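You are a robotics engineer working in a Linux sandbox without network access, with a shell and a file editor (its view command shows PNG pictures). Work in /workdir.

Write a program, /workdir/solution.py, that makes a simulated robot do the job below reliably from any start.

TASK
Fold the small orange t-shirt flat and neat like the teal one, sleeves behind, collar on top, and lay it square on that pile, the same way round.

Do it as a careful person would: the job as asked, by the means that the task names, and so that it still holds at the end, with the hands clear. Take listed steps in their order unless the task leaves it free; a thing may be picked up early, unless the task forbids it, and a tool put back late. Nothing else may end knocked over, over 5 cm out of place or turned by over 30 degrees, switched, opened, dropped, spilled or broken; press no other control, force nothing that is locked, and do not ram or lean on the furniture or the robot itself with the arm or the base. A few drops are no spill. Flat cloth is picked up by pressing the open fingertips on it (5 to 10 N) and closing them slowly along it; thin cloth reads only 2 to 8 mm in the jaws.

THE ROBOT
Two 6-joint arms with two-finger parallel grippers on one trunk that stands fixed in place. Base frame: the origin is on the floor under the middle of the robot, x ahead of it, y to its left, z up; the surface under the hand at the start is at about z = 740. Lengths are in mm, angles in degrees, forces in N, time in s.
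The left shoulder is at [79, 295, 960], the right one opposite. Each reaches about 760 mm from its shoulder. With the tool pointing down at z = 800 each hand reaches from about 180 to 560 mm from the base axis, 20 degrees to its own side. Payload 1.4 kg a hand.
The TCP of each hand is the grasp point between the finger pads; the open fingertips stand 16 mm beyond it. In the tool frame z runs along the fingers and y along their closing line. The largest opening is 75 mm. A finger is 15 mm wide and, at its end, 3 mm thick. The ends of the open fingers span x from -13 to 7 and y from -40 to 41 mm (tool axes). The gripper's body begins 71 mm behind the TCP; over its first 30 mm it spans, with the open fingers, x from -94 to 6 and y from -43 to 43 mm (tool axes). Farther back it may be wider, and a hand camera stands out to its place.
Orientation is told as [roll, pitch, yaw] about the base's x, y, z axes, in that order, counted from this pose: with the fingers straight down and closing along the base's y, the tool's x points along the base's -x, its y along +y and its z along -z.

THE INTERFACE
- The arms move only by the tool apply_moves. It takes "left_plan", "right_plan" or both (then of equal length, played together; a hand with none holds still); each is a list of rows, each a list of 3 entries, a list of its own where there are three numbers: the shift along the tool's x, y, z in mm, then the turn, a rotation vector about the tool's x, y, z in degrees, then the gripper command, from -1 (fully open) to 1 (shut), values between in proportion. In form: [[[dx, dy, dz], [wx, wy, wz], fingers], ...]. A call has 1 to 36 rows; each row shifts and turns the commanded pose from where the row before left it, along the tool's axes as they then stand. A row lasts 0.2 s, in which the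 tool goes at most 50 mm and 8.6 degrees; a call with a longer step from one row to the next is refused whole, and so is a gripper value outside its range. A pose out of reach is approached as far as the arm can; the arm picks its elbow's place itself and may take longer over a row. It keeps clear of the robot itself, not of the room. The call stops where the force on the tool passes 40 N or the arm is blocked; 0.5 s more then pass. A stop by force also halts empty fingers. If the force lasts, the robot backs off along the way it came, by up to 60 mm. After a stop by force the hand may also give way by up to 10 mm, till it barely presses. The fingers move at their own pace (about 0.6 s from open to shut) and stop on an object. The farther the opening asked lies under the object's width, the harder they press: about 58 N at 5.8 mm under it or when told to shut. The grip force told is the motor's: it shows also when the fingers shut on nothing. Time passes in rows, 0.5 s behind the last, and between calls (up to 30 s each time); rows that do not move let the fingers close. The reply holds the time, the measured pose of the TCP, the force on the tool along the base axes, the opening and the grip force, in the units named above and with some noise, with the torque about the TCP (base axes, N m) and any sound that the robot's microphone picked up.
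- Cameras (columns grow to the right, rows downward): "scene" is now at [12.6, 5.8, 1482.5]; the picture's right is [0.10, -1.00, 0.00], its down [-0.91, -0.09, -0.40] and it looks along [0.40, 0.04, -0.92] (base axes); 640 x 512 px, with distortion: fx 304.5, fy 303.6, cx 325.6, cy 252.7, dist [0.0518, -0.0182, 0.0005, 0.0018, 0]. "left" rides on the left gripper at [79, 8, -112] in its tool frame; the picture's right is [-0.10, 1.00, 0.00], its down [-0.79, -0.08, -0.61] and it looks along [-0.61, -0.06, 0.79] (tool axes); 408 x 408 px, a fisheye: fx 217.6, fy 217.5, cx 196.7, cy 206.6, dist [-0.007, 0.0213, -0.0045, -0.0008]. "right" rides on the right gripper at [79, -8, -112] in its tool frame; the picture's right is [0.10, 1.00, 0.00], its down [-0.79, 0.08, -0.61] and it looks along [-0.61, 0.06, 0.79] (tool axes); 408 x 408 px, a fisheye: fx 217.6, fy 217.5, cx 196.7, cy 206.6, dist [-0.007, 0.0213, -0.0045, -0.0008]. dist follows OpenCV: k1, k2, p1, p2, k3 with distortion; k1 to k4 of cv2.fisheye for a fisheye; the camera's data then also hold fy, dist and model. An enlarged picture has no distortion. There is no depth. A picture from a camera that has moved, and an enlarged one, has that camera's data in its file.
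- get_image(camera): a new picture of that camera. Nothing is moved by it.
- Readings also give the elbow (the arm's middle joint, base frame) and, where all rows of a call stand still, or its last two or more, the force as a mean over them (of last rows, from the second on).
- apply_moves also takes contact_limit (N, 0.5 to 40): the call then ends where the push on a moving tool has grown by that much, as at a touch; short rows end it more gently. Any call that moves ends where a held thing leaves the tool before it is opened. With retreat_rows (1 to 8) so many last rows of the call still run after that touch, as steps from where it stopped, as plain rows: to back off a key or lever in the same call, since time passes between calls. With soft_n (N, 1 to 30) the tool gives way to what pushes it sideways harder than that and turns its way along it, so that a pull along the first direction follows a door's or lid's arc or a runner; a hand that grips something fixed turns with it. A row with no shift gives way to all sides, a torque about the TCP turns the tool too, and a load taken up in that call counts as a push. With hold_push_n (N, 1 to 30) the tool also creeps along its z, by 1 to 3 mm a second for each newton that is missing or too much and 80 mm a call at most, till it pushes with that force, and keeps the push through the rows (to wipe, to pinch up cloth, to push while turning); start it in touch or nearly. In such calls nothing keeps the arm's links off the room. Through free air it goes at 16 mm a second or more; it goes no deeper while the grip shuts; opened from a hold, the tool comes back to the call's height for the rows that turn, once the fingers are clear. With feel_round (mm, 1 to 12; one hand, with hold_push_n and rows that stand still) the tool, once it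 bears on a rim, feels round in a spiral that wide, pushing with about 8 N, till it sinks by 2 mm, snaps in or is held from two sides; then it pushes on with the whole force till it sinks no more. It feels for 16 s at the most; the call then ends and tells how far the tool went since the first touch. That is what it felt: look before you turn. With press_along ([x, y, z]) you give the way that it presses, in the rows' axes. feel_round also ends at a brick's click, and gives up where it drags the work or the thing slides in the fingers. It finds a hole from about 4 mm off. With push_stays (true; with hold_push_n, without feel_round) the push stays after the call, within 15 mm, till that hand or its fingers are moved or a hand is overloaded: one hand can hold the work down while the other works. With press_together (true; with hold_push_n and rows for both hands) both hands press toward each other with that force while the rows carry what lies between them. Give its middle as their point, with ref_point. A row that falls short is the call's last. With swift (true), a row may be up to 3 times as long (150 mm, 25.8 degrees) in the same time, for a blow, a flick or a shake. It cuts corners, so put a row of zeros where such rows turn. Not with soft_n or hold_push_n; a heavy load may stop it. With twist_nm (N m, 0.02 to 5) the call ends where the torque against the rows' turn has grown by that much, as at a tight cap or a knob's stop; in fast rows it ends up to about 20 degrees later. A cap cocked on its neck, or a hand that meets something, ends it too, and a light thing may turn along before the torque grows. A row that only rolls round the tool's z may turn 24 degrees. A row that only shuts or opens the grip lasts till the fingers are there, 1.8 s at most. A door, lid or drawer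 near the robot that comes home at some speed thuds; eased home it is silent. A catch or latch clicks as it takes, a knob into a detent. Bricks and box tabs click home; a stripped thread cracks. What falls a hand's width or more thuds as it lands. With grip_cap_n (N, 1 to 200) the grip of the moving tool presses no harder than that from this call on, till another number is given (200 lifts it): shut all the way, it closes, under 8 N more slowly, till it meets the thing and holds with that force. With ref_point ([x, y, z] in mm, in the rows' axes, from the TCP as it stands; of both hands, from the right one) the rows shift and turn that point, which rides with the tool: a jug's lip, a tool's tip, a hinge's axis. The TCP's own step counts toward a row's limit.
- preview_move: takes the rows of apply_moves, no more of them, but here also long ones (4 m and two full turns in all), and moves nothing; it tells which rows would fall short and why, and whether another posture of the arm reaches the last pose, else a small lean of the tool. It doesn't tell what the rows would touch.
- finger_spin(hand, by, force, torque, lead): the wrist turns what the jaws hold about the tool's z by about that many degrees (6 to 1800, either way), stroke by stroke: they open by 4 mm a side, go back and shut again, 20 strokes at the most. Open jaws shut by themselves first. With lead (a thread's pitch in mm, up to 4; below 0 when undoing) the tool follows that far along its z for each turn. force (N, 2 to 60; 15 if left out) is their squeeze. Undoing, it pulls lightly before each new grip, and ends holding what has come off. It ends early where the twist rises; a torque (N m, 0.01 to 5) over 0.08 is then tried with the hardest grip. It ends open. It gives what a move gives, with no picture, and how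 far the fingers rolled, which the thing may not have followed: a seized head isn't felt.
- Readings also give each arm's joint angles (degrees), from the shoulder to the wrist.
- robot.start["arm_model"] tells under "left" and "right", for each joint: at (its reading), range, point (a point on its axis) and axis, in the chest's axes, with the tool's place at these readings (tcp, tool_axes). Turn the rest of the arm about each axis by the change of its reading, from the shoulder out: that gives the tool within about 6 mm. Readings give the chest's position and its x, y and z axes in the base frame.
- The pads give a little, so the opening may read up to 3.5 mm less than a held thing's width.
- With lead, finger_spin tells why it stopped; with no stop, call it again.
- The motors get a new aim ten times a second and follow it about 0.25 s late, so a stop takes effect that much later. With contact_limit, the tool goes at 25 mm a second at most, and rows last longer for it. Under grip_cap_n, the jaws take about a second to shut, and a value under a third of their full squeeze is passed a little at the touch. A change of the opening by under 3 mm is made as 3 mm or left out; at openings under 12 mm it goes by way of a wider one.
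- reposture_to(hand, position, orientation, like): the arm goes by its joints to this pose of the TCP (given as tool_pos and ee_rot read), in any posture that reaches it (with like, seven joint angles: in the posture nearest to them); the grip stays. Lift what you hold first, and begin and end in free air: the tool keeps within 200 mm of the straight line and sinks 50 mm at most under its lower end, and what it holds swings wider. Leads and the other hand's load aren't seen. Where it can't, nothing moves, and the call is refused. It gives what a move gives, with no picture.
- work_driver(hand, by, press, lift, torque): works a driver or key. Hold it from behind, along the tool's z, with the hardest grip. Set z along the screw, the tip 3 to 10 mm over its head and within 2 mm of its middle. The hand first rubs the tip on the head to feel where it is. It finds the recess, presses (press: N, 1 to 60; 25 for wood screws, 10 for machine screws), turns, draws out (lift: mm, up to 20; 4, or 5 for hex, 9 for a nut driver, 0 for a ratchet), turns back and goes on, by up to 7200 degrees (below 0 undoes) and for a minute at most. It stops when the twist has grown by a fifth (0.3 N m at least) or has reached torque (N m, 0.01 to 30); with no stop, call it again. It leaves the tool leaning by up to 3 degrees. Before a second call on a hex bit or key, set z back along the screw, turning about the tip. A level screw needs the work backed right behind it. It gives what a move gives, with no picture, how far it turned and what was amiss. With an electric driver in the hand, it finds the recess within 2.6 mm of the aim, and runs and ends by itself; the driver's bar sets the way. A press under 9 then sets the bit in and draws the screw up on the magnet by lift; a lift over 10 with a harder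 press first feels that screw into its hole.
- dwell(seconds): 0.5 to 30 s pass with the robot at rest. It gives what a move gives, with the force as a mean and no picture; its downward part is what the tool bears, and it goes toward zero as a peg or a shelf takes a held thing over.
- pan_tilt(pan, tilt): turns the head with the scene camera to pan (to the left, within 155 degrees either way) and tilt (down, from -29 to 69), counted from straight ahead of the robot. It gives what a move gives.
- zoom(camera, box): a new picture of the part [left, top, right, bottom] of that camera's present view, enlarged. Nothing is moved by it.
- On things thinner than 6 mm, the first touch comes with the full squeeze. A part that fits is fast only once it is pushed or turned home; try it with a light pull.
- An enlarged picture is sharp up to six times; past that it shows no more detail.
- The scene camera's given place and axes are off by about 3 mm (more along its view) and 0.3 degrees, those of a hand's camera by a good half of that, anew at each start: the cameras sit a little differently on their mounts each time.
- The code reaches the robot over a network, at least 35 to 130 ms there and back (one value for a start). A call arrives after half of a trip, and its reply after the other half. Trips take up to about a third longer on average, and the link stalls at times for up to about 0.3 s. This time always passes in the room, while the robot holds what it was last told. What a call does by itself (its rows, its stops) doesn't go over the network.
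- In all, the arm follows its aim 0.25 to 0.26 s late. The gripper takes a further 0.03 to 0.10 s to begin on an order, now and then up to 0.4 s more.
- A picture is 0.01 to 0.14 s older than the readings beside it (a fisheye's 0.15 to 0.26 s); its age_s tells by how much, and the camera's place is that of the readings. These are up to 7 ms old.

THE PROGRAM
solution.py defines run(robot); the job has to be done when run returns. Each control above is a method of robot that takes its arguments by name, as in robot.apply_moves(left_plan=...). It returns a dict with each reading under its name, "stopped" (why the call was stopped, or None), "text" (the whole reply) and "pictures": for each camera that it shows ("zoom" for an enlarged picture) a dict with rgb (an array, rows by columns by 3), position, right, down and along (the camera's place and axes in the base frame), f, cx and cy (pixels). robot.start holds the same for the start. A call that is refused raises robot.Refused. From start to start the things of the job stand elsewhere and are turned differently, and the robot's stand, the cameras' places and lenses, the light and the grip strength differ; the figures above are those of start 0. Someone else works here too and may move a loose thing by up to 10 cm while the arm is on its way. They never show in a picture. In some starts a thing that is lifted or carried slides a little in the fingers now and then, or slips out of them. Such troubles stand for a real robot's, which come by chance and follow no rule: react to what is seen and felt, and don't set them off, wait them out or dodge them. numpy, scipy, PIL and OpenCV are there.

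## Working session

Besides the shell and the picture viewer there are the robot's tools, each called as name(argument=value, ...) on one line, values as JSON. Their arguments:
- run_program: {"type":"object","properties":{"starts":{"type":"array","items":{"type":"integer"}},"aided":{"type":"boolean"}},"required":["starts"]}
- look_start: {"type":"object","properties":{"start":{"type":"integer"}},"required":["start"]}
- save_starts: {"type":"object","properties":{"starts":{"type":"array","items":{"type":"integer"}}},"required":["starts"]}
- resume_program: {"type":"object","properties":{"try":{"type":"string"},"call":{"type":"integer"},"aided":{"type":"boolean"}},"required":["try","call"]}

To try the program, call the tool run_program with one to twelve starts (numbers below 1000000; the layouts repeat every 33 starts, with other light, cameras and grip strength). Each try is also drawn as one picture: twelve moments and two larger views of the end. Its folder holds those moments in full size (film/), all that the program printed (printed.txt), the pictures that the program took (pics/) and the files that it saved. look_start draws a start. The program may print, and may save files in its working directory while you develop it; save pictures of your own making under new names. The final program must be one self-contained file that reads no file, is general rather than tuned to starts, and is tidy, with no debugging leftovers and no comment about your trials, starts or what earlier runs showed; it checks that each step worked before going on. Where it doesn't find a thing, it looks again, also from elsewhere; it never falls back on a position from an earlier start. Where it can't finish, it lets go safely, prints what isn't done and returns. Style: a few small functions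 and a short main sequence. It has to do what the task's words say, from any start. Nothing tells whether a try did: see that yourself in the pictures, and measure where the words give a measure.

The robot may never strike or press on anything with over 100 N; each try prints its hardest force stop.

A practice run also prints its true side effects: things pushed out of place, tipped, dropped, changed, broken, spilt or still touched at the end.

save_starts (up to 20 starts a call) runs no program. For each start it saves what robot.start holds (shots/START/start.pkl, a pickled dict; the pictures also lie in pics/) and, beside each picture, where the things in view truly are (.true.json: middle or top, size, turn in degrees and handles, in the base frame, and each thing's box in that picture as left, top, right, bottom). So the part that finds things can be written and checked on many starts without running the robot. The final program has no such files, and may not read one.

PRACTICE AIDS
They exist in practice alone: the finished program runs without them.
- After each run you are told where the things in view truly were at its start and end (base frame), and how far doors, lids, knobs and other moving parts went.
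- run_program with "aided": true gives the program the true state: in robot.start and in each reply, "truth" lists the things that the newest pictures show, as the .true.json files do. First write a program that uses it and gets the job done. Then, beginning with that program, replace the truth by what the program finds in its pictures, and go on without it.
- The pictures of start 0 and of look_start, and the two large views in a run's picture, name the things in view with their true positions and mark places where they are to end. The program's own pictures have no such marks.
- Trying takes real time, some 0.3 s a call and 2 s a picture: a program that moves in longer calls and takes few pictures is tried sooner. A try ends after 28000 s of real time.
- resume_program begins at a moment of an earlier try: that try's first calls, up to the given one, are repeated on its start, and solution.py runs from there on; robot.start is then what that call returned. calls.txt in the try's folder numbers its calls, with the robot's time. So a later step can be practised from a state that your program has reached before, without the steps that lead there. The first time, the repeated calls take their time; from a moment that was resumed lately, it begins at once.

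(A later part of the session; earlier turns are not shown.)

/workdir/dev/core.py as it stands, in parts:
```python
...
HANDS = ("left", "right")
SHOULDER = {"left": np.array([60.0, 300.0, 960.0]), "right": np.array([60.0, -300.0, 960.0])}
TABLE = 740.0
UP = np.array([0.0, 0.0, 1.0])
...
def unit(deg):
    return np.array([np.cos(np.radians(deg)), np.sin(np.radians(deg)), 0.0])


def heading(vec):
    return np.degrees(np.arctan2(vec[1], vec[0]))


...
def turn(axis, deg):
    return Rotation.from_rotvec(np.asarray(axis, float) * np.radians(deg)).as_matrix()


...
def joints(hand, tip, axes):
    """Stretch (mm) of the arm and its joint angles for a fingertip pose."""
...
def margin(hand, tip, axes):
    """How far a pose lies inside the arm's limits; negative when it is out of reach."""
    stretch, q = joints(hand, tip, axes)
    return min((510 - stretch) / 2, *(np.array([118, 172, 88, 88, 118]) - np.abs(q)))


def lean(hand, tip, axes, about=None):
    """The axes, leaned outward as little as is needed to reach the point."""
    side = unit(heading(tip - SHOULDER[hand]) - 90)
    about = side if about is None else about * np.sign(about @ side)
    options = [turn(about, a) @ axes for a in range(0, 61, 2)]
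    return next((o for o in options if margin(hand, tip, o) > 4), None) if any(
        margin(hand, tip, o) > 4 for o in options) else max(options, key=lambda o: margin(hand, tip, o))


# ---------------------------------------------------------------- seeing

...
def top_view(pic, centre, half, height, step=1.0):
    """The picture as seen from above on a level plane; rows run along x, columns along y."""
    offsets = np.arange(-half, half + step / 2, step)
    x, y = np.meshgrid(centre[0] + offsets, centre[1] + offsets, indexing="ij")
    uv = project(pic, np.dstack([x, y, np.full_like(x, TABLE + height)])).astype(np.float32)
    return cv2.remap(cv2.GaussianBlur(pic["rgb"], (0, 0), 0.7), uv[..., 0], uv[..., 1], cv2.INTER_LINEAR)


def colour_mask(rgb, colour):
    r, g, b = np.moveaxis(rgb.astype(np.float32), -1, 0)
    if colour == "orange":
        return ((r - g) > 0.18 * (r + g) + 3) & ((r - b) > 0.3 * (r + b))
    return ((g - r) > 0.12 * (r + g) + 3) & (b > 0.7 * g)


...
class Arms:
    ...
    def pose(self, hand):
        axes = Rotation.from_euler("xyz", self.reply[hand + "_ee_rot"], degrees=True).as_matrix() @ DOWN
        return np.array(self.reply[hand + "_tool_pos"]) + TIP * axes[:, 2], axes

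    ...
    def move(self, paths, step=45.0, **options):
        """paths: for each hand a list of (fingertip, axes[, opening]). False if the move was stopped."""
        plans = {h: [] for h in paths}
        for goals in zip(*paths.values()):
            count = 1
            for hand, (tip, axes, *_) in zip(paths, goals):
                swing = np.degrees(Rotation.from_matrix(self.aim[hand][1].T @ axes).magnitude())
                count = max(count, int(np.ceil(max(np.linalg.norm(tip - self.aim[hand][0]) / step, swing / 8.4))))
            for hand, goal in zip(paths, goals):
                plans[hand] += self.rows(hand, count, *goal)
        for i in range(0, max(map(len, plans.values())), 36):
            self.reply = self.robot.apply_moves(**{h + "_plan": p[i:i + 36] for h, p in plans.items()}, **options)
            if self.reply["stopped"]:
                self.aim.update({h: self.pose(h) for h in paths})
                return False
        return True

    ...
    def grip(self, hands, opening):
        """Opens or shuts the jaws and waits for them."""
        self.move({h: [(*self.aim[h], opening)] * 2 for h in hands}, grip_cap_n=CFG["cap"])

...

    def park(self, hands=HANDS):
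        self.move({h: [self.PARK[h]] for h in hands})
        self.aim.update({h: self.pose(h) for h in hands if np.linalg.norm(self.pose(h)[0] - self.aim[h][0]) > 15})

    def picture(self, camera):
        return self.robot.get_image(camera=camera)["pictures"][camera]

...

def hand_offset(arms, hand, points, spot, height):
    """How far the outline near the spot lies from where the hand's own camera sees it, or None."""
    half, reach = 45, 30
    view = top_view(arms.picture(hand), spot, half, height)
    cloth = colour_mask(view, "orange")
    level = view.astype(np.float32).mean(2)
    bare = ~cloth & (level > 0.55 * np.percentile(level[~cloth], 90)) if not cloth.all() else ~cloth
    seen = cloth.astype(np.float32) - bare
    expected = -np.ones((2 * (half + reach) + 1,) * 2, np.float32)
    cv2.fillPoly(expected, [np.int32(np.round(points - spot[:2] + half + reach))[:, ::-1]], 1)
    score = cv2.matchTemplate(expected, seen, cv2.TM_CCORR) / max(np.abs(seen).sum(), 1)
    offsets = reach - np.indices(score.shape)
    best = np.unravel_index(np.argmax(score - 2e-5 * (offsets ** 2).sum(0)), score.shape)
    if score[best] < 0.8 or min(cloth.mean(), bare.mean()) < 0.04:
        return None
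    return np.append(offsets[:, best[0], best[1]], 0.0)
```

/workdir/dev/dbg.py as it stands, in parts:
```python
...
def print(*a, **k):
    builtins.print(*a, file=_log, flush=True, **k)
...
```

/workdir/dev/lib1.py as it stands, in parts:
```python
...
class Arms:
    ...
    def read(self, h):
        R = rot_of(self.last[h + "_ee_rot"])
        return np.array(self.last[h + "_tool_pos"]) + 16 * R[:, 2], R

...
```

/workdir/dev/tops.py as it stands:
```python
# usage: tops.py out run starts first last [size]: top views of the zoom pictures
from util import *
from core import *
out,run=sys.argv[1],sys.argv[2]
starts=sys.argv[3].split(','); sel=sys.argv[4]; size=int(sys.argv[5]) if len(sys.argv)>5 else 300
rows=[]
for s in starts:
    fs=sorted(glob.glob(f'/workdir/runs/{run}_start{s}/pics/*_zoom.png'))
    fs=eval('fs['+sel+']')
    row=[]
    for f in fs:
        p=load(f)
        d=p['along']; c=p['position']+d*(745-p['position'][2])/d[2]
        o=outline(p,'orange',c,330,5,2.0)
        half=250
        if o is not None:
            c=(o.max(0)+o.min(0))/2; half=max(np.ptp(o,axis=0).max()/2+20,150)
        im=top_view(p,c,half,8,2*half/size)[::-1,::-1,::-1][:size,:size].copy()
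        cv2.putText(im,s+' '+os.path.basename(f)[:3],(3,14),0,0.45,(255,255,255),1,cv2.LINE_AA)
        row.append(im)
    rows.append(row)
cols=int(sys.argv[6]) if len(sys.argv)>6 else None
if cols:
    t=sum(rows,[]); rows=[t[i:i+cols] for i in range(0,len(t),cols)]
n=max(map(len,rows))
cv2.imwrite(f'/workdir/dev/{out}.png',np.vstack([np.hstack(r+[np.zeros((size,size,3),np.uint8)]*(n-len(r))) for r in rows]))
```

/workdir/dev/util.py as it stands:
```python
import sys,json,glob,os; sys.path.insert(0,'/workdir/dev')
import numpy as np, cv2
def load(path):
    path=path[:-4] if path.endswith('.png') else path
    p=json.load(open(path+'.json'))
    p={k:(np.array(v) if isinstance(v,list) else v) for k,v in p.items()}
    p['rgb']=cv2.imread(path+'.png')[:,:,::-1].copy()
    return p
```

run_program(starts=[0,1,7,9,15,48,18,51,17,19], aided=true)

```text
start 0: the program ran to its end; ended at 137 s after 107 calls; force stops 1, the hardest at 40 N; side effects: none; picture: runs/010_start0/film.png
truly, at the start (base frame, mm): small orange t-shirt middle [445.0, 68.0, 742.0], its own corners (two of the hem, then the upper outer ends) [[697.0, 201.0, 742.0], [652.0, -129.0, 742.0], [297.0, -167.0, 743.0], [366.0, 333.0, 743.0]], the middle of its top edge [244.0, 95.0, 742.0], 100% lying open; folded teal t-shirt middle [449.0, -390.0, 771.0], turned 114.0 degrees; folded yellow t-shirt middle [436.0, -386.0, 750.0], turned 112.0 degrees
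truly, at the end (base frame, mm): small orange t-shirt middle [347.0, 127.0, 755.0], its own corners (two of the hem, then the upper outer ends) [[404.0, 218.0, 776.0], [310.0, 200.0, 780.0], [337.0, 159.0, 748.0], [351.0, 158.0, 761.0]], the middle of its top edge [340.0, 242.0, 742.0], 27% lying open; folded yellow t-shirt middle [432.0, -388.0, 750.0], turned 112.0 degrees; folded teal t-shirt middle [451.0, -379.0, 771.0], turned 113.0 degrees

start 1: the program ran to its end; ended at 152 s after 111 calls; force stops 0; side effects: none; picture: runs/010_start1/film.png
truly, at the start (base frame, mm): small orange t-shirt middle [435.0, 23.0, 742.0], its own corners (two of the hem, then the upper outer ends) [[648.0, 213.0, 742.0], [683.0, -118.0, 742.0], [347.0, -240.0, 743.0], [294.0, 262.0, 743.0]], the middle of its top edge [233.0, 2.0, 742.0], 100% lying open; folded teal t-shirt middle [364.0, -412.0, 771.0], turned 97.0 degrees; folded yellow t-shirt middle [351.0, -410.0, 750.0], turned 94.0 degrees
truly, at the end (base frame, mm): small orange t-shirt middle [235.0, -403.0, 769.0], its own corners (two of the hem, then the upper outer ends) [[351.0, -345.0, 783.0], [199.0, -343.0, 741.0], [200.0, -471.0, 771.0], [181.0, -391.0, 775.0]], the middle of its top edge [208.0, -377.0, 741.0], 20% lying open; folded yellow t-shirt middle [418.0, -401.0, 750.0], turned 86.0 degrees; folded teal t-shirt middle [437.0, -410.0, 771.0], turned 88.0 degrees

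start 7: the program ran to its end; ended at 137 s after 110 calls; force stops 1, the hardest at 40 N; side effects: none; picture: runs/010_start7/film.png
truly, at the start (base frame, mm): small orange t-shirt middle [429.0, -1.0, 742.0], its own corners (two of the hem, then the upper outer ends) [[668.0, 155.0, 742.0], [652.0, -178.0, 742.0], [302.0, -247.0, 743.0], [326.0, 257.0, 743.0]], the middle of its top edge [226.0, 9.0, 742.0], 100% lying open; folded teal t-shirt middle [415.0, -405.0, 771.0], turned 100.0 degrees; folded yellow t-shirt middle [402.0, -406.0, 750.0], turned 98.0 degrees
truly, at the end (base frame, mm): small orange t-shirt middle [345.0, 120.0, 753.0], its own corners (two of the hem, then the upper outer ends) [[366.0, 237.0, 744.0], [311.0, 229.0, 759.0], [393.0, 123.0, 756.0], [296.0, 142.0, 749.0]], the middle of its top edge [338.0, 228.0, 742.0], 26% lying open; folded teal t-shirt middle [408.0, -405.0, 771.0], turned 99.0 degrees; folded yellow t-shirt middle [401.0, -406.0, 750.0], turned 97.0 degrees

start 9: the program ran to its end; ended at 100 s after 71 calls; force stops 0; side effects: none; picture: runs/010_start9/film.png
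truly, at the start (base frame, mm): small orange t-shirt middle [456.0, 116.0, 742.0], its own corners (two of the hem, then the upper outer ends) [[723.0, 218.0, 742.0], [637.0, -104.0, 742.0], [280.0, -98.0, 743.0], [410.0, 390.0, 743.0]], the middle of its top edge [260.0, 169.0, 742.0], 100% lying open; folded teal t-shirt middle [367.0, -294.0, 771.0], turned 84.0 degrees; folded yellow t-shirt middle [357.0, -279.0, 750.0], turned 81.0 degrees
truly, at the end (base frame, mm): small orange t-shirt middle [351.0, 79.0, 747.0], its own corners (two of the hem, then the upper outer ends) [[372.0, -139.0, 759.0], [305.0, -146.0, 756.0], [398.0, 166.0, 759.0], [342.0, 191.0, 768.0]], the middle of its top edge [345.0, 280.0, 742.0], 53% lying open; folded teal t-shirt middle [367.0, -294.0, 771.0], turned 84.0 degrees

start 15: the program ran to its end; ended at 142 s after 110 calls; force stops 0; side effects: none; picture: runs/010_start15/film.png
truly, at the start (base frame, mm): small orange t-shirt middle [520.0, 131.0, 742.0], its own corners (two of the hem, then the upper outer ends) [[713.0, 341.0, 742.0], [781.0, 15.0, 742.0], [459.0, -140.0, 743.0], [356.0, 355.0, 743.0]], the middle of its top edge [321.0, 90.0, 742.0], 100% lying open; folded teal t-shirt middle [552.0, -340.0, 771.0], turned 101.0 degrees; folded yellow t-shirt middle [539.0, -341.0, 750.0], turned 99.0 degrees
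truly, at the end (base frame, mm): small orange t-shirt middle [571.0, -298.0, 791.0], its own corners (two of the hem, then the upper outer ends) [[456.0, -353.0, 742.0], [486.0, -231.0, 742.0], [628.0, -299.0, 787.0], [521.0, -276.0, 789.0]], the middle of its top edge [484.0, -247.0, 770.0], 28% lying open

start 48: the program ran to its end; ended at 41 s after 27 calls; force stops 0; side effects: none; picture: runs/010_start48/film.png
truly, at the start (base frame, mm): small orange t-shirt middle [520.0, 131.0, 742.0], its own corners (two of the hem, then the upper outer ends) [[713.0, 340.0, 742.0], [781.0, 14.0, 742.0], [459.0, -140.0, 743.0], [357.0, 354.0, 743.0]], the middle of its top edge [321.0, 89.0, 742.0], 100% lying open
truly, at the end (base frame, mm): small orange t-shirt middle [490.0, 53.0, 742.0], its own corners (two of the hem, then the upper outer ends) [[666.0, -164.0, 742.0], [338.0, -184.0, 743.0], [253.0, 149.0, 746.0], [737.0, 176.0, 742.0]], the middle of its top edge [482.0, 251.0, 742.0], 100% lying open

start 18: the program ran to its end; ended at 140 s after 107 calls; force stops 0; side effects: child pile was pushed out of place; picture: runs/010_start18/film.png
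truly, at the start (base frame, mm): small orange t-shirt middle [445.0, 132.0, 742.0], its own corners (two of the hem, then the upper outer ends) [[654.0, 326.0, 742.0], [695.0, -5.0, 742.0], [362.0, -133.0, 743.0], [300.0, 368.0, 743.0]], the middle of its top edge [244.0, 107.0, 742.0], 100% lying open; folded teal t-shirt middle [355.0, -295.0, 771.0], turned 78.0 degrees; folded yellow t-shirt middle [347.0, -282.0, 750.0], turned 76.0 degrees
truly, at the end (base frame, mm): small orange t-shirt middle [361.0, -245.0, 787.0], its own corners (two of the hem, then the upper outer ends) [[322.0, -187.0, 741.0], [381.0, -170.0, 741.0], [297.0, -269.0, 796.0], [350.0, -222.0, 789.0]], the middle of its top edge [333.0, -156.0, 742.0], 22% lying open; folded teal t-shirt middle [424.0, -323.0, 771.0], turned 57.0 degrees; folded yellow t-shirt middle [417.0, -313.0, 750.0], turned 56.0 degrees

start 51: the program crashed; ended at 10 s after 11 calls; force stops 0; side effects: none; picture: runs/010_start51/film.png
truly, at the start (base frame, mm): small orange t-shirt middle [445.0, 132.0, 742.0], its own corners (two of the hem, then the upper outer ends) [[654.0, 326.0, 742.0], [695.0, -5.0, 742.0], [362.0, -133.0, 743.0], [300.0, 368.0, 743.0]], the middle of its top edge [244.0, 107.0, 742.0], 100% lying open; folded teal t-shirt middle [355.0, -295.0, 771.0], turned 78.0 degrees; folded yellow t-shirt middle [347.0, -282.0, 750.0], turned 76.0 degrees
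truly, at the end (base frame, mm): small orange t-shirt middle [445.0, 132.0, 742.0], its own corners (two of the hem, then the upper outer ends) [[654.0, 326.0, 742.0], [695.0, -5.0, 742.0], [362.0, -133.0, 743.0], [300.0, 368.0, 743.0]], the middle of its top edge [244.0, 107.0, 742.0], 100% lying open; folded teal t-shirt middle [355.0, -295.0, 771.0], turned 78.0 degrees
Traceback (most recent call last):
  File "solution.py", line 475, in run
    points = find(arms, "orange", 3)
  File "solution.py", line 269, in find
    raise Trouble(f"the {colour} shirt is not in view")
<run_path>.Trouble: the orange shirt is not in view

start 17: the program ran to its end; ended at 132 s after 107 calls; force stops 1, the hardest at 40 N; side effects: none; picture: runs/010_start17/film.png
truly, at the start (base frame, mm): small orange t-shirt middle [404.0, -49.0, 742.0], its own corners (two of the hem, then the upper outer ends) [[613.0, 145.0, 742.0], [654.0, -186.0, 742.0], [321.0, -313.0, 743.0], [259.0, 187.0, 743.0]], the middle of its top edge [203.0, -74.0, 742.0], 100% lying open; folded teal t-shirt middle [371.0, -511.0, 771.0], turned 79.0 degrees; folded yellow t-shirt middle [363.0, -497.0, 750.0], turned 76.0 degrees
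truly, at the end (base frame, mm): small orange t-shirt middle [344.0, 136.0, 754.0], its own corners (two of the hem, then the upper outer ends) [[358.0, 239.0, 751.0], [317.0, 200.0, 776.0], [360.0, 129.0, 760.0], [322.0, 171.0, 754.0]], the middle of its top edge [353.0, 237.0, 742.0], 24% lying open; folded teal t-shirt middle [384.0, -518.0, 771.0], turned 64.0 degrees; folded yellow t-shirt middle [378.0, -512.0, 750.0], turned 61.0 degrees

start 19: the program ran to its end; ended at 44 s after 27 calls; force stops 0; side effects: none; picture: runs/010_start19/film.png
truly, at the start (base frame, mm): small orange t-shirt middle [440.0, 53.0, 742.0], its own corners (two of the hem, then the upper outer ends) [[666.0, 226.0, 742.0], [677.0, -107.0, 742.0], [333.0, -203.0, 743.0], [317.0, 301.0, 743.0]], the middle of its top edge [237.0, 46.0, 742.0], 100% lying open; folded teal t-shirt middle [355.0, -374.0, 771.0], turned 115.0 degrees; folded yellow t-shirt middle [343.0, -369.0, 750.0], turned 113.0 degrees
truly, at the end (base frame, mm): small orange t-shirt middle [496.0, 37.0, 742.0], its own corners (two of the hem, then the upper outer ends) [[684.0, -176.0, 742.0], [358.0, -208.0, 742.0], [245.0, 125.0, 742.0], [732.0, 178.0, 742.0]], the middle of its top edge [477.0, 238.0, 742.0], 100% lying open; folded teal t-shirt middle [355.0, -374.0, 771.0], turned 115.0 degrees; folded yellow t-shirt middle [343.0, -369.0, 750.0], turned 113.0 degrees
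```

```bash
cd /workdir; for s in 0 1 15; do echo "== $s"; sed -n '/^strip/,$p' runs/010_start$s/log.txt | cut -c1-300; done; for s in 0 1 7 9 15 48 18 17 19; do echo "== $s $(head -2 runs/010_start$s/log.txt | tr '\n' ' ')"; grep -e "^lifted" runs/010_start$s/log.txt | sed 's/|[^w]*w/ /g' | tr '\n' ';'; echo; done; cd dev; python3 tops.py a 010 0,1,7,9,15,18,17 "2:7" 260; python3 - <<'EOF'
import cv2,glob,numpy as np
fs=sorted(glob.glob('/workdir/runs/010_start51/pics/*_scene.png'))
print(fs); cv2.imwrite('b.png',np.hstack([cv2.imread(f) for f in fs[:3]]))
EOF
```

```text
== 0
strip frame [ 346. -199.] 90.6 v+ [92. 90.] v- [-93. -89.] ext [  2. -94.] [448.  92.]
pressed t=89/419 | l [ 420 -199  750] e[ 6 -7 20] F[ 2 -2  3] w30.0 | r [ 288 -176  750] e[ 9  4 12] F[-2 -2 13] w31.5
lifted t=92/442 | l [ 413 -193  754] e[-2 -1 -1] F[ 1 -1 -1] w2.2 | r [ 281 -178  755] e[2 2 0] F[ 1  1 -2] w4.0
  !! margin left [ 415. -181.  785.] 511.0 [ 74.  30.  52. -18. -35.]
over t=97/472 | l [414 193 767] e[3 0 3] F[0 0 1] w2.5 | r [279 203 771] e[ 0 -1  7] F[-2 -3  2] w3.8
  !! off right [ 130. -600.  980.] [ 77. 399. -68.] ["right hand out of reach, approached as far as the arm can: row 11 (row 11: the arm would meet the robot's body; short by 37.0 mm and 7.0 degrees)", "right joints allow a turn about the tool's z of: [110.0, 0.0]"]
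pile [ 479. -336.  740.] 24.8 [116. 119.]
pack frame [ 345. -186.] 89.7 v+ [93. 93.] v- [-91. -99.] ext [ 220. -100.] [442.  94.]
down t=111/522 | l [351 163 751] e[ 6 -1  9] F[0 0 6] w0.0 | r [339  32 769] e[-3  0 10] F[-1 -2  4] w54.8
  stopped: stopped in row 4 (right hand): the force on the tool passed its limit at 40 N (the readings are from after the stop); th
under t=112/534 | l [351 164 753] e[ 6 -1 11] F[0 0 2] w0.0 | r [345  40 770] e[0 0 0] F[2 1 0] w54.8
shut t=115/560 | l [351 164 753] e[ 6 -1 11] F[0 0 2] w0.0 | r [343  39 769] e[-1 -1 -1] F[-1  0  1] w0.0
  !! margin right [ 345.  -40. 1022.] 510.0 [ 42.  32. 106.   0. -40.]
hang t=122/581 | r [346 -27 997] e[  1  12 -25] F[-1 -2 -2] w0.0
  !! off right [ 390. -377. 1022.] [ -5.  14. -65.] ["right joints allow a turn about the tool's z of: [70.0, -170.0]", 'stops so far: 1, the hardest at 40 N']
above t=126/587 | r [ 386 -363  957] e[ -5  14 -65] F[-3  1 -1] w0.0
  !! off right [ 454. -346.  913.] [ -3.  26. -59.] ["right joints allow a turn about the tool's z of: [60.0, -180.0]", 'stops so far: 1, the hardest at 40 N']
half t=128/591 | r [ 450 -320  854] e[ -3  26 -59] F[-3  0  0] w0.0
  !! off right [ 517. -315.  804.] [  3.  39. -31.] ["right joints allow a turn about the tool's z of: [50.0, -180.0]", 'stops so far: 1, the hardest at 40 N']
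laid t=130/594 | r [ 520 -276  773] e[  3  39 -31] F[-3  0  6] w0.0
  !! off right [ 517. -315.  804.] [ 10.  42. -32.] ["right joints allow a turn about the tool's z of: [50.0, -180.0]", 'stops so far: 1, the hardest at 40 N']
  !! off right [ 539. -305.  834.] [-11.  31. -56.] ["right joints allow a turn about the tool's z of: [50.0, -180.0]", 'stops so far: 1, the hardest at 40 N']
free t=133/600 | r [ 529 -274  778] e[-11  31 -56] F[ 4 -1  2] w45.0
  !! off right [ 539. -305.  900.] [ -2.  28. -61.] ["right joints allow a turn about the tool's z of: [50.0, -180.0]", 'stops so far: 1, the hardest at 40 N']
  !! off right [ 130. -600.  980.] [  0.  23. -90.] ["left joints allow a turn about the tool's z of: [110.0, -130.0]", "right joints allow a turn about the tool's z of: [130.0, -110.0]", 'stops so far: 1, the hardest at 40 N']
final [ 61. 491.] -24.8 [179. 210.]
== 1
strip frame [ 340. -196.] 88.5 v+ [96. 87.] v- [-93. -89.] ext [ -0. -94.] [447.  96.]
  !! margin left [ 411. -207.  763.] 526.0 [ 85.  14.  58. -18. -35.]
  !! margin left [ 411. -207.  738.] 524.0 [ 87.  14.  55. -18. -35.]
  !! margin left [ 411. -207.  733.] 524.0 [ 88.  14.  54. -18. -35.]
pressed t=102/461 | l [ 413 -200  754] e[ 3  7 21] F[-3  3  4] w32.5 | r [ 281 -184  742] e[ 8  8 11] F[-2 -2 13] w32.5
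  !! margin left [ 411. -207.  733.] 524.0 [ 88.  14.  54. -18. -35.]
  !! margin left [ 411. -207.  755.] 526.0 [ 85.  14.  57. -18. -35.]
lifted t=105/485 | l [ 410 -196  761] e[ 0 11  6] F[ 2 -1  0] w4.0 | r [ 269 -191  753] e[-5  2 -2] F[ 1  1 -1] w1.9
  !! margin left [ 412. -204.  766.] 525.0 [ 84.  14.  58. -19. -36.]
over t=110/516 | l [424 184 770] e[ 3 12  6] F[0 0 1] w4.0 | r [288 201 769] e[ 1 -2  5] F[-1 -2  0] w1.9
  !! off right [ 130. -600.  980.] [ 82. 392. -69.] ["right hand out of reach, approached as far as the arm can: row 10 (row 10: the arm would meet the robot's body; short by 11.0 mm and 2.0 degrees)", "right joints allow a turn about the tool's z of: [110.0, 0.0]"]
pile [ 280. -444.  740.] 11.2 [55. 97.]
pack frame [ 348. -194.] 89.1 v+ [95. 98.] v- [-96. -94.] ext [220. -96.] [433.  98.]
down t=124/564 | l [357 169 748] e[ 2 12  6] F[0 0 4] w0.0 | r [345  25 763] e[-4  1  4] F[0 0 1] w54.9
under t=125/579 | l [357 169 748] e[ 2 12  6] F[-1  0  5] w0.0 | r [343  60 765] e[-8 -1  6] F[-1 -1  0] w54.9
shut t=130/616 | l [357 169 748] e[ 2 12  6] F[0 1 4] w0.0 | r [345  62 764] e[-6  2  4] F[ 0 -1  1] w4.7
  !! margin right [ 350.  -19. 1022.] 524.0 [ 53.  14. 114.   0. -41.]
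hang t=137/692 | r [346  -6 991] e[ -5  13 -31] F[-3 -3 -3] w4.7
  !! off right [ 214. -457. 1022.] [ -5.  19. -95.] ["right joints allow a turn about the tool's z of: [100.0, -150.0]"]
above t=141/734 | r [ 209 -438  927] e[ -5  19 -95] F[-1  2 -2] w4.3
  !! off right [ 253. -448.  913.] [ -5.  34. -88.] ["right joints allow a turn about the tool's z of: [70.0, -170.0]"]
half t=144/757 | r [ 249 -414  825] e[ -5  34 -88] F[-1  0  0] w4.3
  !! off right [ 292. -439.  804.] [-54.  50. -20.] ["right joints allow a turn about the tool's z of: [60.0, -180.0]"]
laid t=146/784 | r [ 238 -388  784] e[-54  50 -20] F[-1 -4 21] w4.3
  !! off right [ 292. -439.  804.] [-69.  57.  -6.] ["right joints allow a turn about the tool's z of: [60.0, -180.0]"]
  !! off right [ 317. -434.  834.] [-50.  53. -40.] ["right joints allow a turn about the tool's z of: [60.0, -180.0]"]
free t=149/819 | r [ 267 -381  794] e[-50  53 -40] F[-5  1 10] w44.3
  !! off right [ 317. -434.  900.] [ -7.  34. -90.] ["right joints allow a turn about the tool's z of: [60.0, -180.0]"]
  !! off right [ 130. -600.  980.] [  -4.   23. -109.] ["left joints allow a turn about the tool's z of: [110.0, -130.0]", "right joints allow a turn about the tool's z of: [130.0, -110.0]"]
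final [-1. 58.] -11.2 [186. 177.]
== 15
strip frame [ 326. -198.] 88.2 v+ [ 88. 101.] v- [-93. -91.] ext [  7. -93.] [446. 101.]
  !! margin left [ 399. -210.  763.] 521.0 [ 84.  14.  57. -18. -35.]
  !! margin left [ 399. -210.  738.] 520.0 [ 87.  14.  55. -18. -35.]
  !! margin left [ 399. -210.  727.] 519.0 [ 88.  14.  53. -18. -35.]
pressed t=93/433 | l [ 403 -217  756] e[ 4 -7 28] F[0 1 5] w31.9 | r [ 276 -182  740] e[ 8  9 11] F[-2 -3 16] w30.2
  !! margin left [ 399. -210.  727.] 519.0 [ 88.  14.  53. -18. -35.]
  !! off left [ 399. -210.  727.] [ 10. -17.  44.] ["left joints allow a turn about the tool's z of: [80.0, 0.0]", "right joints allow a turn about the tool's z of: [210.0, -40.0]"]
  !! margin left [ 399. -210.  755.] 521.0 [ 85.  14.  57. -18. -35.]
lifted t=96/456 | l [ 393 -205  753] e[-5  5 -2] F[-1  0  0] w4.9 | r [ 264 -190  750] e[-5  1 -5] F[ 0  0 -3] w3.2
  !! margin left [ 397. -205.  766.] 517.0 [ 84.  14.  58. -18. -35.]
over t=101/485 | l [413 170 765] e[4 1 1] F[0 0 2] w4.9 | r [283 189 768] e[-1 -2  4] F[-1 -2  0] w3.2
  !! off right [ 130. -600.  980.] [ 81. 394. -68.] ["right hand out of reach, approached as far as the arm can: row 10 (row 10: the arm would meet the robot's body; short by 19.0 mm and 4.0 degrees)", "right joints allow a turn about the tool's z of: [110.0, 0.0]"]
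pile [ 541. -338.  740.] 8.8 [223. 183.]
pack frame [ 346. -187.] 91.7 v+ [111. 110.] v- [-96. -98.] ext [ 216. -102.] [440. 117.]
down t=115/530 | l [334 163 746] e[1 1 4] F[0 0 3] w0.0 | r [331  30 760] e[-2  1  0] F[0 0 1] w55.3
under t=116/542 | l [334 163 746] e[1 1 4] F[-1 -1  4] w0.0 | r [327  64 759] e[-5 -2  0] F[-1 -1  1] w55.3
shut t=120/574 | l [334 163 746] e[1 1 4] F[0 0 4] w0.0 | r [328  67 758] e[-4  1 -1] F[ 0 -1 -1] w5.6
  !! margin right [ 333.  -14. 1022.] 517.0 [ 52.  14. 114.   0. -41.]
hang t=127/639 | r [326  -5 993] e[ -7   9 -29] F[-2 -2 -2] w5.6
  !! off right [ 391. -361. 1022.] [ -8.  13. -73.] ["right joints allow a turn about the tool's z of: [50.0, -190.0]"]
above t=131/675 | r [ 384 -348  949] e[ -8  13 -73] F[-1  1 -1] w5.4
  !! off right [ 513. -340.  913.] [ -6.  21. -65.] ["right joints allow a turn about the tool's z of: [40.0, -190.0]"]
half t=133/701 | r [ 507 -319  848] e[ -6  21 -65] F[-4  1  0] w5.4
  !! off right [ 635. -320.  804.] [  7.  37. -23.] ["right joints allow a turn about the tool's z of: [40.0, -200.0]"]
laid t=135/727 | r [ 643 -283  781] e[  7  37 -23] F[-8  0 10] w5.4
  !! off right [ 635. -320.  804.] [ 25.  38. -14.] ["right joints allow a turn about the tool's z of: [40.0, -200.0]"]
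  !! off right [ 660. -316.  834.] [  3.  35. -42.] ["right joints allow a turn about the tool's z of: [30.0, -200.0]"]
free t=137/757 | r [ 663 -281  792] e[  3  35 -42] F[ 1 -2  6] w45.4
  !! off right [ 660. -316.  900.] [ -5.  28. -74.] ["right joints allow a turn about the tool's z of: [30.0, -200.0]"]
  !! off right [ 130. -600.  980.] [ -0.  19. -97.] ["left joints allow a turn about the tool's z of: [110.0, -130.0]", "right joints allow a turn about the tool's z of: [130.0, -110.0]"]
final [16. 46.] -18.3 [243. 235.]
== 0 {} gap 4.2040701484454255 
lifted t=33/151  2.8  3.5;lifted t=70/338  2.8  3.8;lifted t=92/442  2.2  4.0;
== 1 {'sweep': 60, 'release': 14} gap 3.3536293401780073 
lifted t=34/152  3.1  3.4;lifted t=77/361  2.5  3.4;lifted t=105/485  4.0  1.9;
== 7 {'sweep': 60, 'release': 14, 'z': 12, 'radius': 140, 'mid': 245} gap 1.9604724507712186 
lifted t=32/144  2.9  2.3;lifted t=70/335  3.6  3.6;lifted t=93/468  3.6  3.2;
== 9 {'roll': 30, 'spread': 8} gap 4.825454053817018 
lifted t=32/150  2.2  3.4;lifted t=68/322  3.0  3.4;lifted t=90/429  0.0  1.9;
== 15 {'sweep': 60, 'release': 30, 'z': 12} gap 10.299415726901767 
lifted t=34/152  1.8  3.6;lifted t=71/333  1.8  3.1;lifted t=96/456  4.9  3.2;
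== 48 {'roll': 30, 'sweep': 50, 'release': 14, 'radius': 140, 'mid': 245, 'spread': 8} gap 3.699990185062942 
lifted t=34/153  0.8  3.6;
== 18 {'z': 40, 'slack': 12} gap 3.8610990602960915 
lifted t=34/146  2.4  3.8;lifted t=71/321  2.6  3.6;lifted t=94/430  2.2  3.4;
== 17 {'opening': 28, 'cuff': 12} gap 3.1812185222973417 
lifted t=31/134  1.7  2.4;lifted t=67/320  2.4  3.7;lifted t=89/421  1.9  3.6;
== 19 {'opening': 28, 'cuff': 12, 'sweep': 60, 'release': 14, 'z': 12} gap 6.1696979681944715 
lifted t=37/201  0.0  3.8;
['/workdir/runs/010_start51/pics/000_scene.png', '/workdir/runs/010_start51/pics/003_scene.png', '/workdir/runs/010_start51/pics/005_scene.png', '/workdir/runs/010_start51/pics/007_scene.png', '/workdir/runs/010_start51/pics/009_scene.png', '/workdir/runs/010_start51/pics/011_scene.png']
```

View /workdir/dev/a.png

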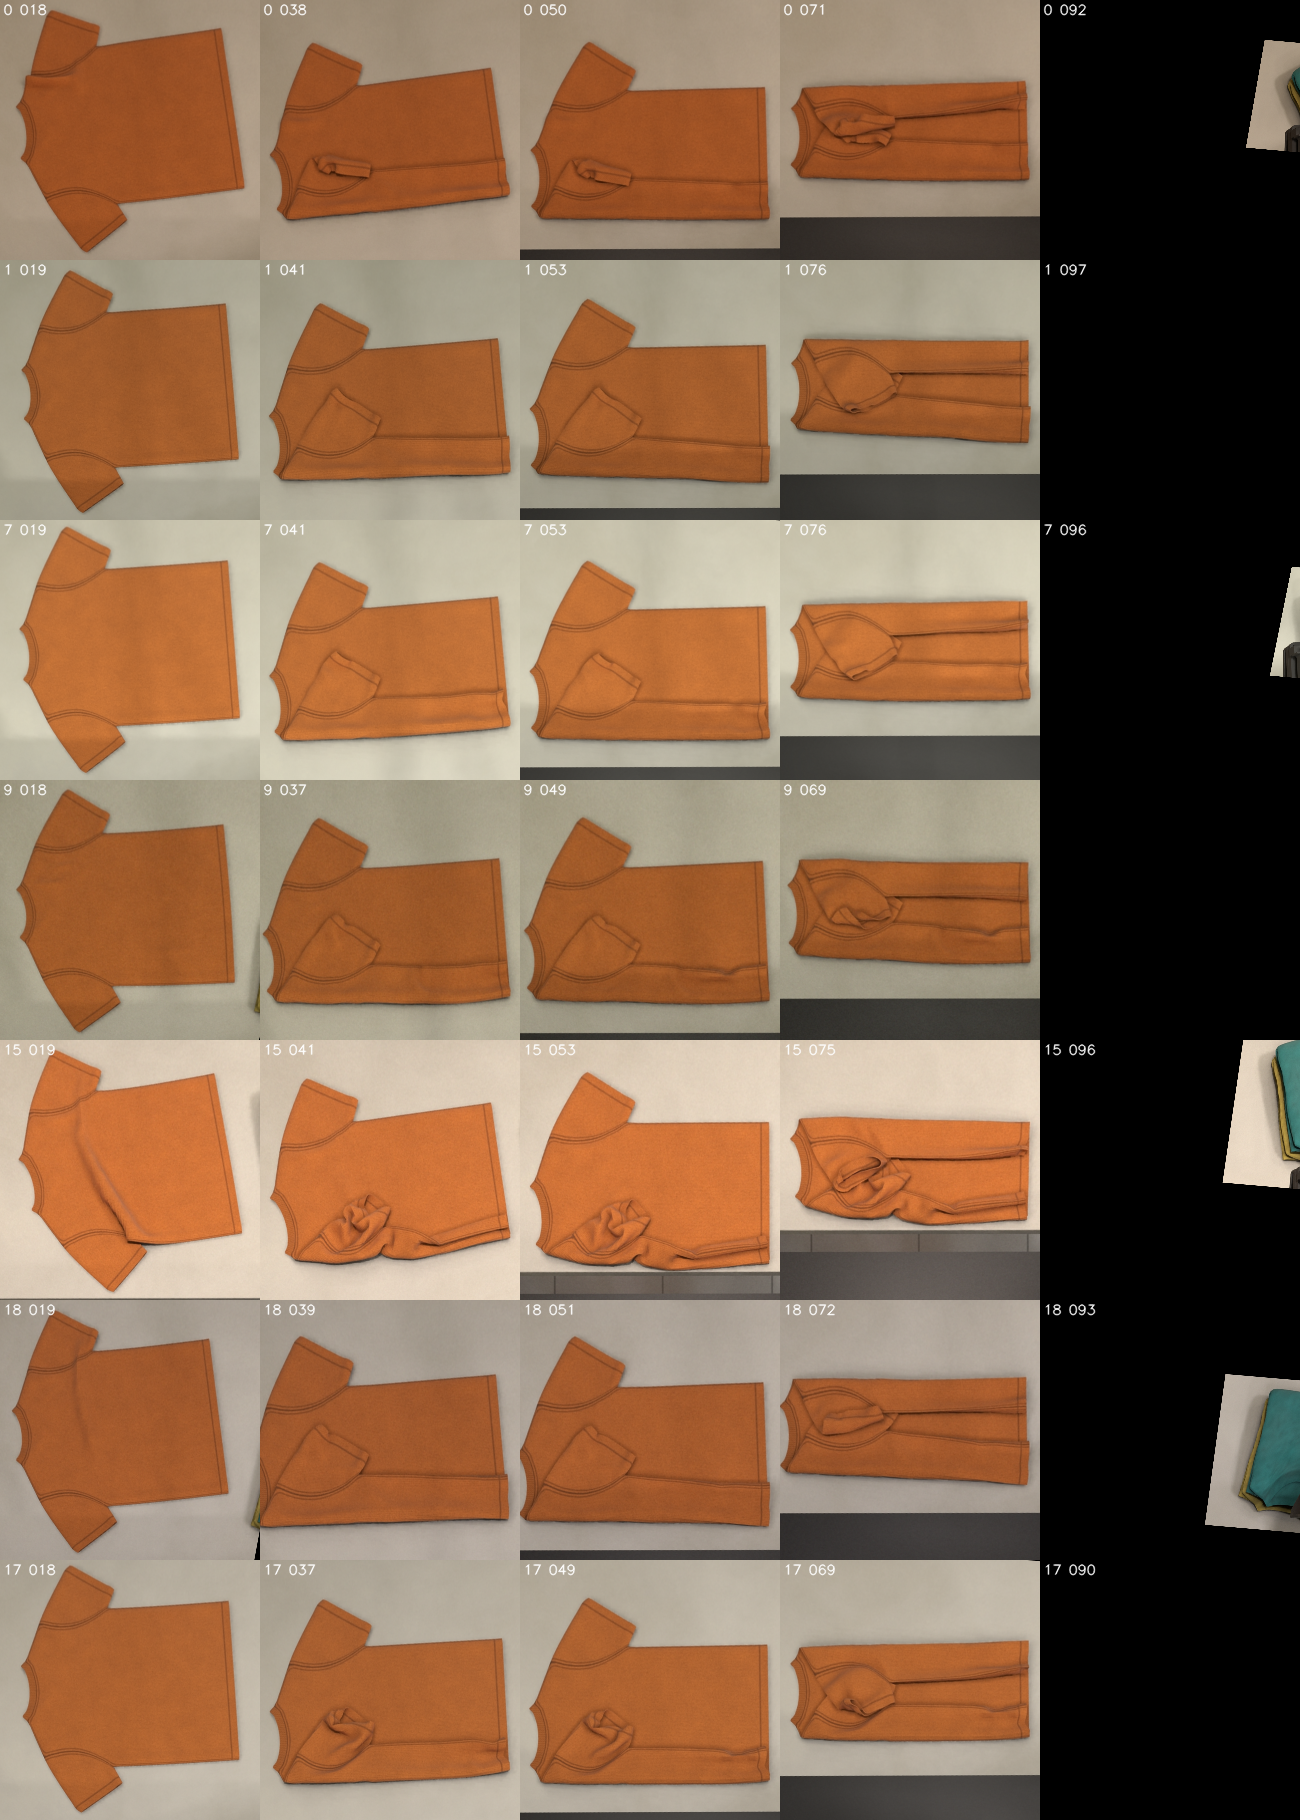

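View /workdir/dev/b.png

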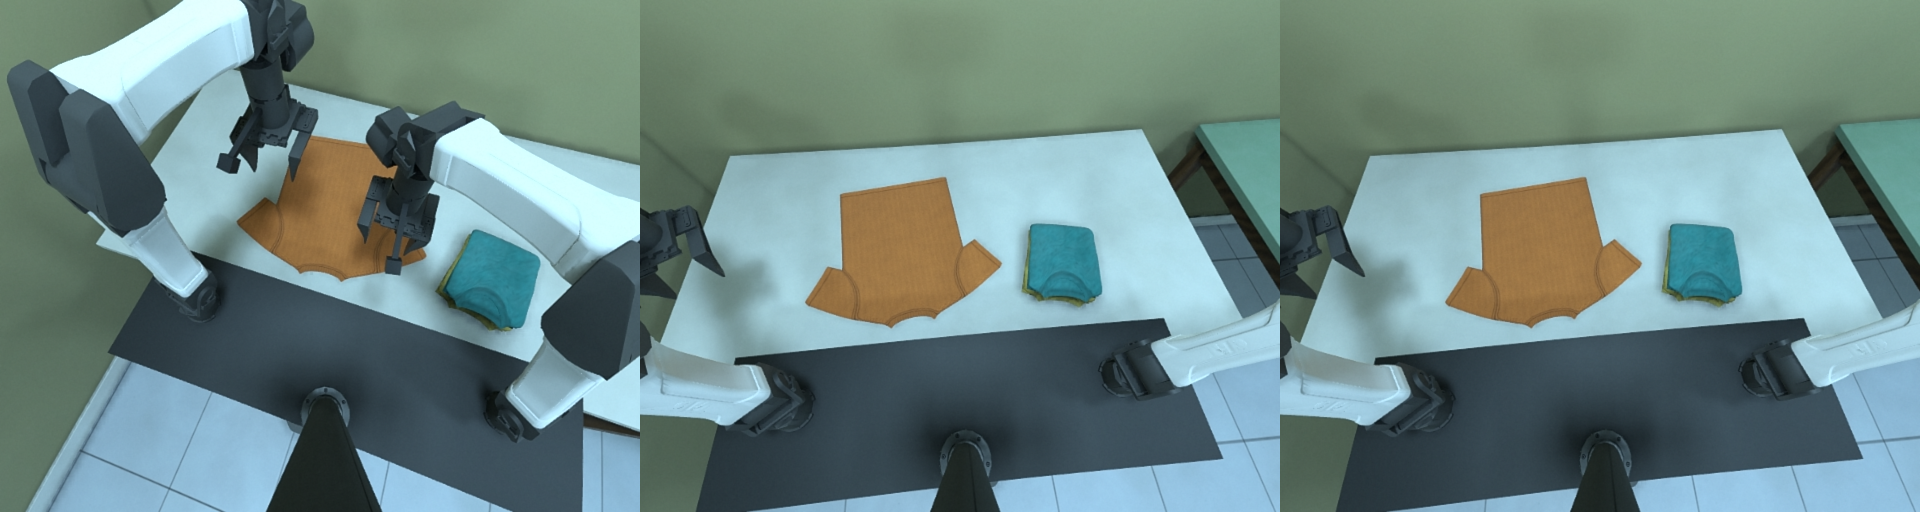

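```bash
cd /workdir/dev; python3 - <<'EOF'
import cv2,glob,numpy as np,os
t=[]
for s in (1,15,18):
    fs=sorted(glob.glob(f'/workdir/runs/010_start{s}/pics/*.png'))
    z=[f for f in fs if 'zoom' in f][-6:-1]
    i=fs.index(z[0]); k=[f for f in fs[i+1:] if 'left' in f][:2]+[f for f in fs[i+1:] if 'right' in f][3:4]
    for f in z[:1]+k+z[1:4]:
        im=cv2.imread(f)
        if 'zoom' not in f: im=im[30:330,50:350]
        im=cv2.resize(im,(270,270),interpolation=cv2.INTER_AREA); cv2.putText(im,f'{s} '+os.path.basename(f),(3,14),0,0.45,(255,255,255),1); t.append(im)
cv2.imwrite('a.png',np.vstack([np.hstack(t[i:i+7]) for i in range(0,21,7)]))
EOF
```

```text
(no output)
```

View /workdir/dev/a.png

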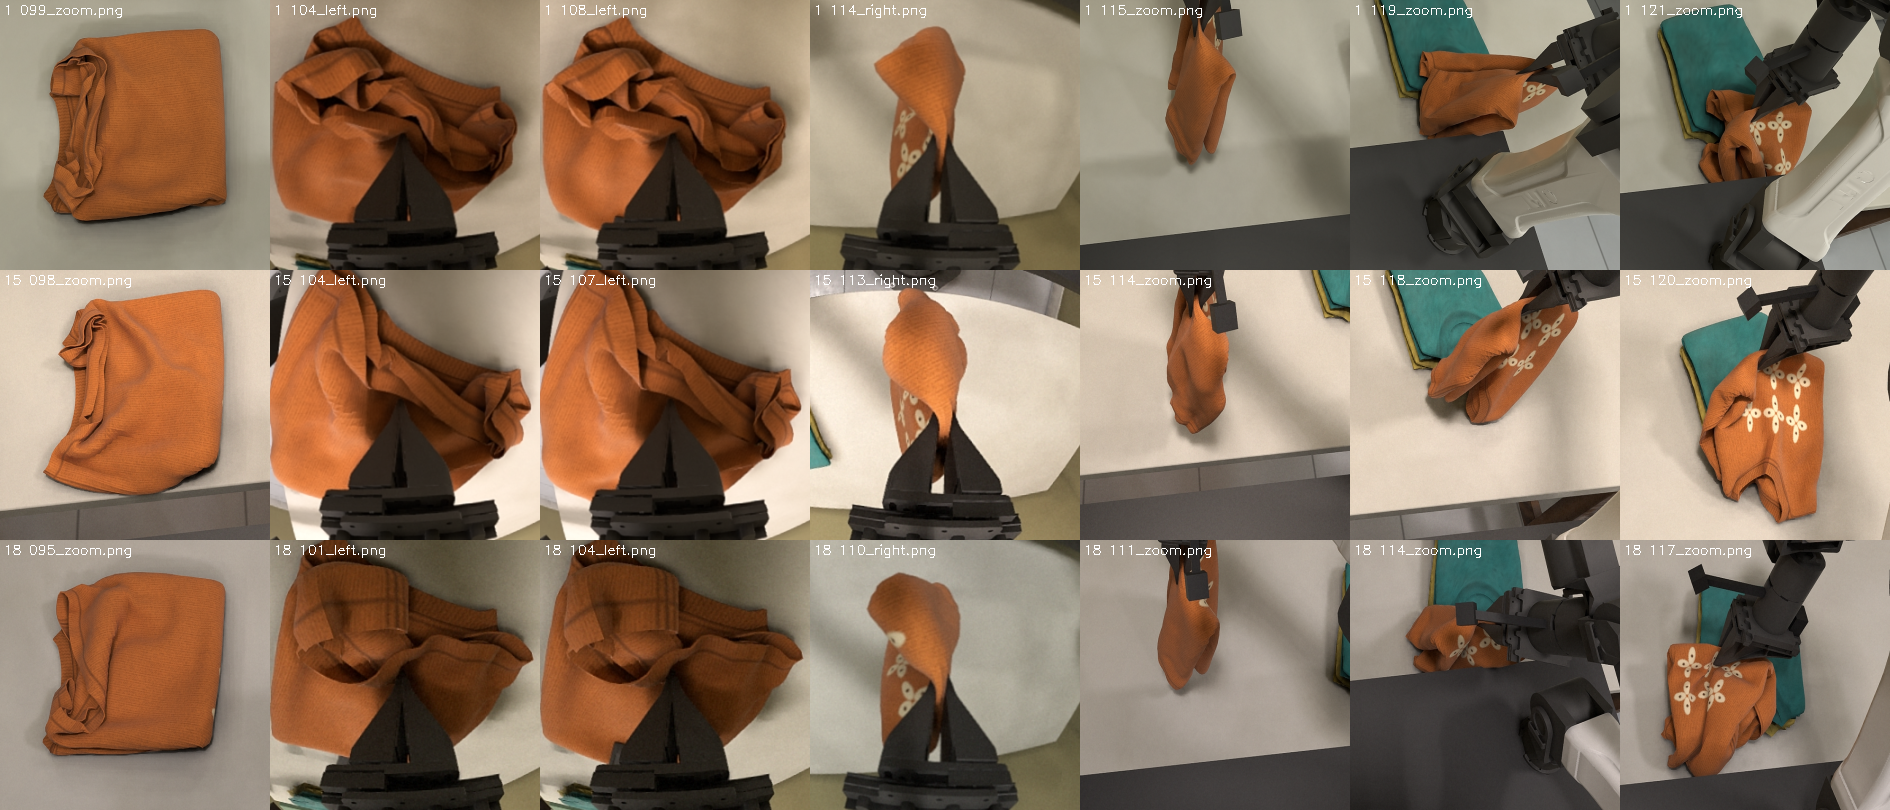

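```bash
cd /workdir/dev && python3 - <<'EOF'
s=open('core.py').read()
old=s[s.index('def lean('):s.index('# ---------------------------------------------------------------- seeing')]
s=s.replace(old,'''def lean(hand, tip, axes, about=None):
    """The axes, leaned outward (about a given line, if any) as little as is needed to reach the point."""
    side = unit(heading(tip - SHOULDER[hand]) - 90)
    about = side if about is None else about * np.sign(about @ side)
    return max((turn(about, a) @ axes for a in range(0, 71, 2)), key=lambda o: min(margin(hand, tip, o), 4))


''')
s=s.replace('''    return cv2.remap(cv2.GaussianBlur(pic["rgb"], (0, 0), 0.7), uv[..., 0], uv[..., 1], cv2.INTER_LINEAR)
''','''    rgb = cv2.GaussianBlur(pic["rgb"].astype(np.float32), (0, 0), 0.7)
    pale = rgb.min(2)
    white = rgb[pale >= np.percentile(pale, 90)].mean(0)
    return cv2.remap(rgb * (200 / white), uv[..., 0], uv[..., 1], cv2.INTER_LINEAR)
''')
s=s.replace('''    r, g, b = np.moveaxis(rgb.astype(np.float32), -1, 0)
    if colour == "orange":
        return ((r - g) > 0.18 * (r + g) + 3) & ((r - b) > 0.3 * (r + b))
    return ((g - r) > 0.12 * (r + g) + 3) & (b > 0.7 * g)''','''    r, g, b = np.moveaxis(rgb, -1, 0)
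    if colour == "orange":
        return ((r - g) > 0.15 * (r + g) + 2) & ((r - b) > 0.25 * (r + b))
    return ((g - r) > 0.2 * (r + g) + 2) & (b > 0.7 * g)''')
s=s.replace('''            if self.reply["stopped"]:
''','''            if self.reply["stopped"] or "out of reach" in self.reply["text"]:
''')
s=s.replace('''(*self.aim[h], opening)] * 2 for h in hands}''','''(*self.aim[h], opening)] * (1 if opening else 2) for h in hands}''')
old=s[s.index('    def park('):s.index('    def picture(')]
s=s.replace(old,'''    def swing(self, goals, opening=None):
        """Takes the hands through free air to the poses, each on a curve round its own shoulder."""
        paths = {}
        for hand, (tip, axes) in goals.items():
            (a, start), base = self.aim[hand], SHOULDER[hand]
            polar = np.array([[np.linalg.norm((p - base)[:2]), heading(p - base), p[2] - base[2]] for p in (a, tip)])
            spin = Rotation.from_matrix((turn(UP, -polar[0, 1]) @ start).T @ turn(UP, -polar[1, 1]) @ axes).as_rotvec()
            spin[2] = np.radians(joints(hand, a, start)[1][4] - joints(hand, tip, axes)[1][4]) if abs(spin[2]) > 2 and False else spin[2]
            paths[hand] = []
            for t in (0.25, 0.5, 0.75, 1.0):
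                r, bearing, z = polar[0] + t * (polar[1] - polar[0])
                p = base + r * unit(bearing) + z * UP
                o = turn(UP, bearing - polar[0, 1]) @ start @ Rotation.from_rotvec(t * spin).as_matrix()
                paths[hand].append((p, lean(hand, p, o), opening))
        return self.move(paths)

    def park(self, hands=HANDS):
        self.swing({h: self.PARK[h] for h in hands})
        self.aim.update({h: self.pose(h) for h in hands if np.linalg.norm(self.pose(h)[0] - self.aim[h][0]) > 15})

''')
s=s.replace('''            spin[2] = np.radians(joints(hand, a, start)[1][4] - joints(hand, tip, axes)[1][4]) if abs(spin[2]) > 2 and False else spin[2]
''','')
old=s[s.index('def hand_offset('):]
s=s.replace(old,'''def hand_offset(arms, hand, points, spot):
    """How far the hand, standing on the cloth, is from the spot, judged by the outline in its own picture."""
    half, reach = 45, 35
    tip = arms.pose(hand)[0]
    view = top_view(arms.picture(hand), tip, half, tip[2] - TABLE)
    cloth, level = colour_mask(view, "orange"), view.mean(2)
    bare = ~cloth & (level > 75)
    seen = cloth.astype(np.float32) - bare
    expected = -np.ones((2 * (half + reach) + 1,) * 2, np.float32)
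    cv2.fillPoly(expected, [np.int32(np.round(points - spot[:2] + half + reach))[:, ::-1]], 1)
    score = cv2.matchTemplate(expected, seen, cv2.TM_CCORR) / max(np.abs(seen).sum(), 1)
    offsets = reach - np.indices(score.shape)
    best = np.unravel_index(np.argmax(score - 2e-5 * (offsets ** 2).sum(0)), score.shape)
    if score[best] < 0.8 or min(cloth.mean(), bare.mean()) < 0.04:
        return None
    return np.append(offsets[:, best[0], best[1]], 0.0)
''')
open('core.py','w').write(s)
EOF
cat > t3.py <<'EOF'
from util import *
from core import *
fs=['/workdir/runs/010_start51/pics/003_scene.png']+[glob.glob(f'/workdir/shots/{s}/pics/*scene.png')[0] for s in range(33)]
st=[]
for f in fs:
    p=load(f); v=top_view(p,(500,-100),750,20,4.0)
    r,g,b=np.moveaxis(v,-1,0)
    o=colour_mask(v,'orange'); t=colour_mask(v,'teal')
    st.append([np.median(((r-g)/(r+g+1))[o]),np.median(((r-b)/(r+b+1))[o]),np.median(((g-r)/(r+g+1))[t]) if t.sum()>50 else np.nan,np.median((b/(g+1))[t]) if t.sum()>50 else np.nan])
print(np.nanmin(st,0),np.nanmax(st,0),st[0])
# hand views: bare level
for f in glob.glob('/workdir/runs/008_start[017]/pics/02[45]_[lr]*.png')[:6]:
    p=load(f); c=p['position']+p['along']*(744-p['position'][2])/p['along'][2]
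    v=top_view(p,c,45,4); o=colour_mask(v,'orange'); l=v.mean(2)[~o]
    print(np.histogram(l,np.arange(0,221,20))[0])
EOF
python3 t3.py
```

```text
[0.24662587 0.48953524 0.2913545  0.9491529 ] [0.28470337 0.56282985 0.3749963  1.0381378 ] [np.float32(0.24662587), np.float32(0.48953524), np.float32(0.3749963), np.float32(1.0381378)]
[   4 2476  314  178  292  525  134  274  762    7    0]
[   0  364 2025   31   76   78  348 1325  127    0    0]
[   5 2438  335  180  228  379  578  240  575  373    0]
[   0  456 2160   53   58   92  269  856  698  295    0]
[   0  417 2203   45   83  118  730 1426  115    0    0]
```

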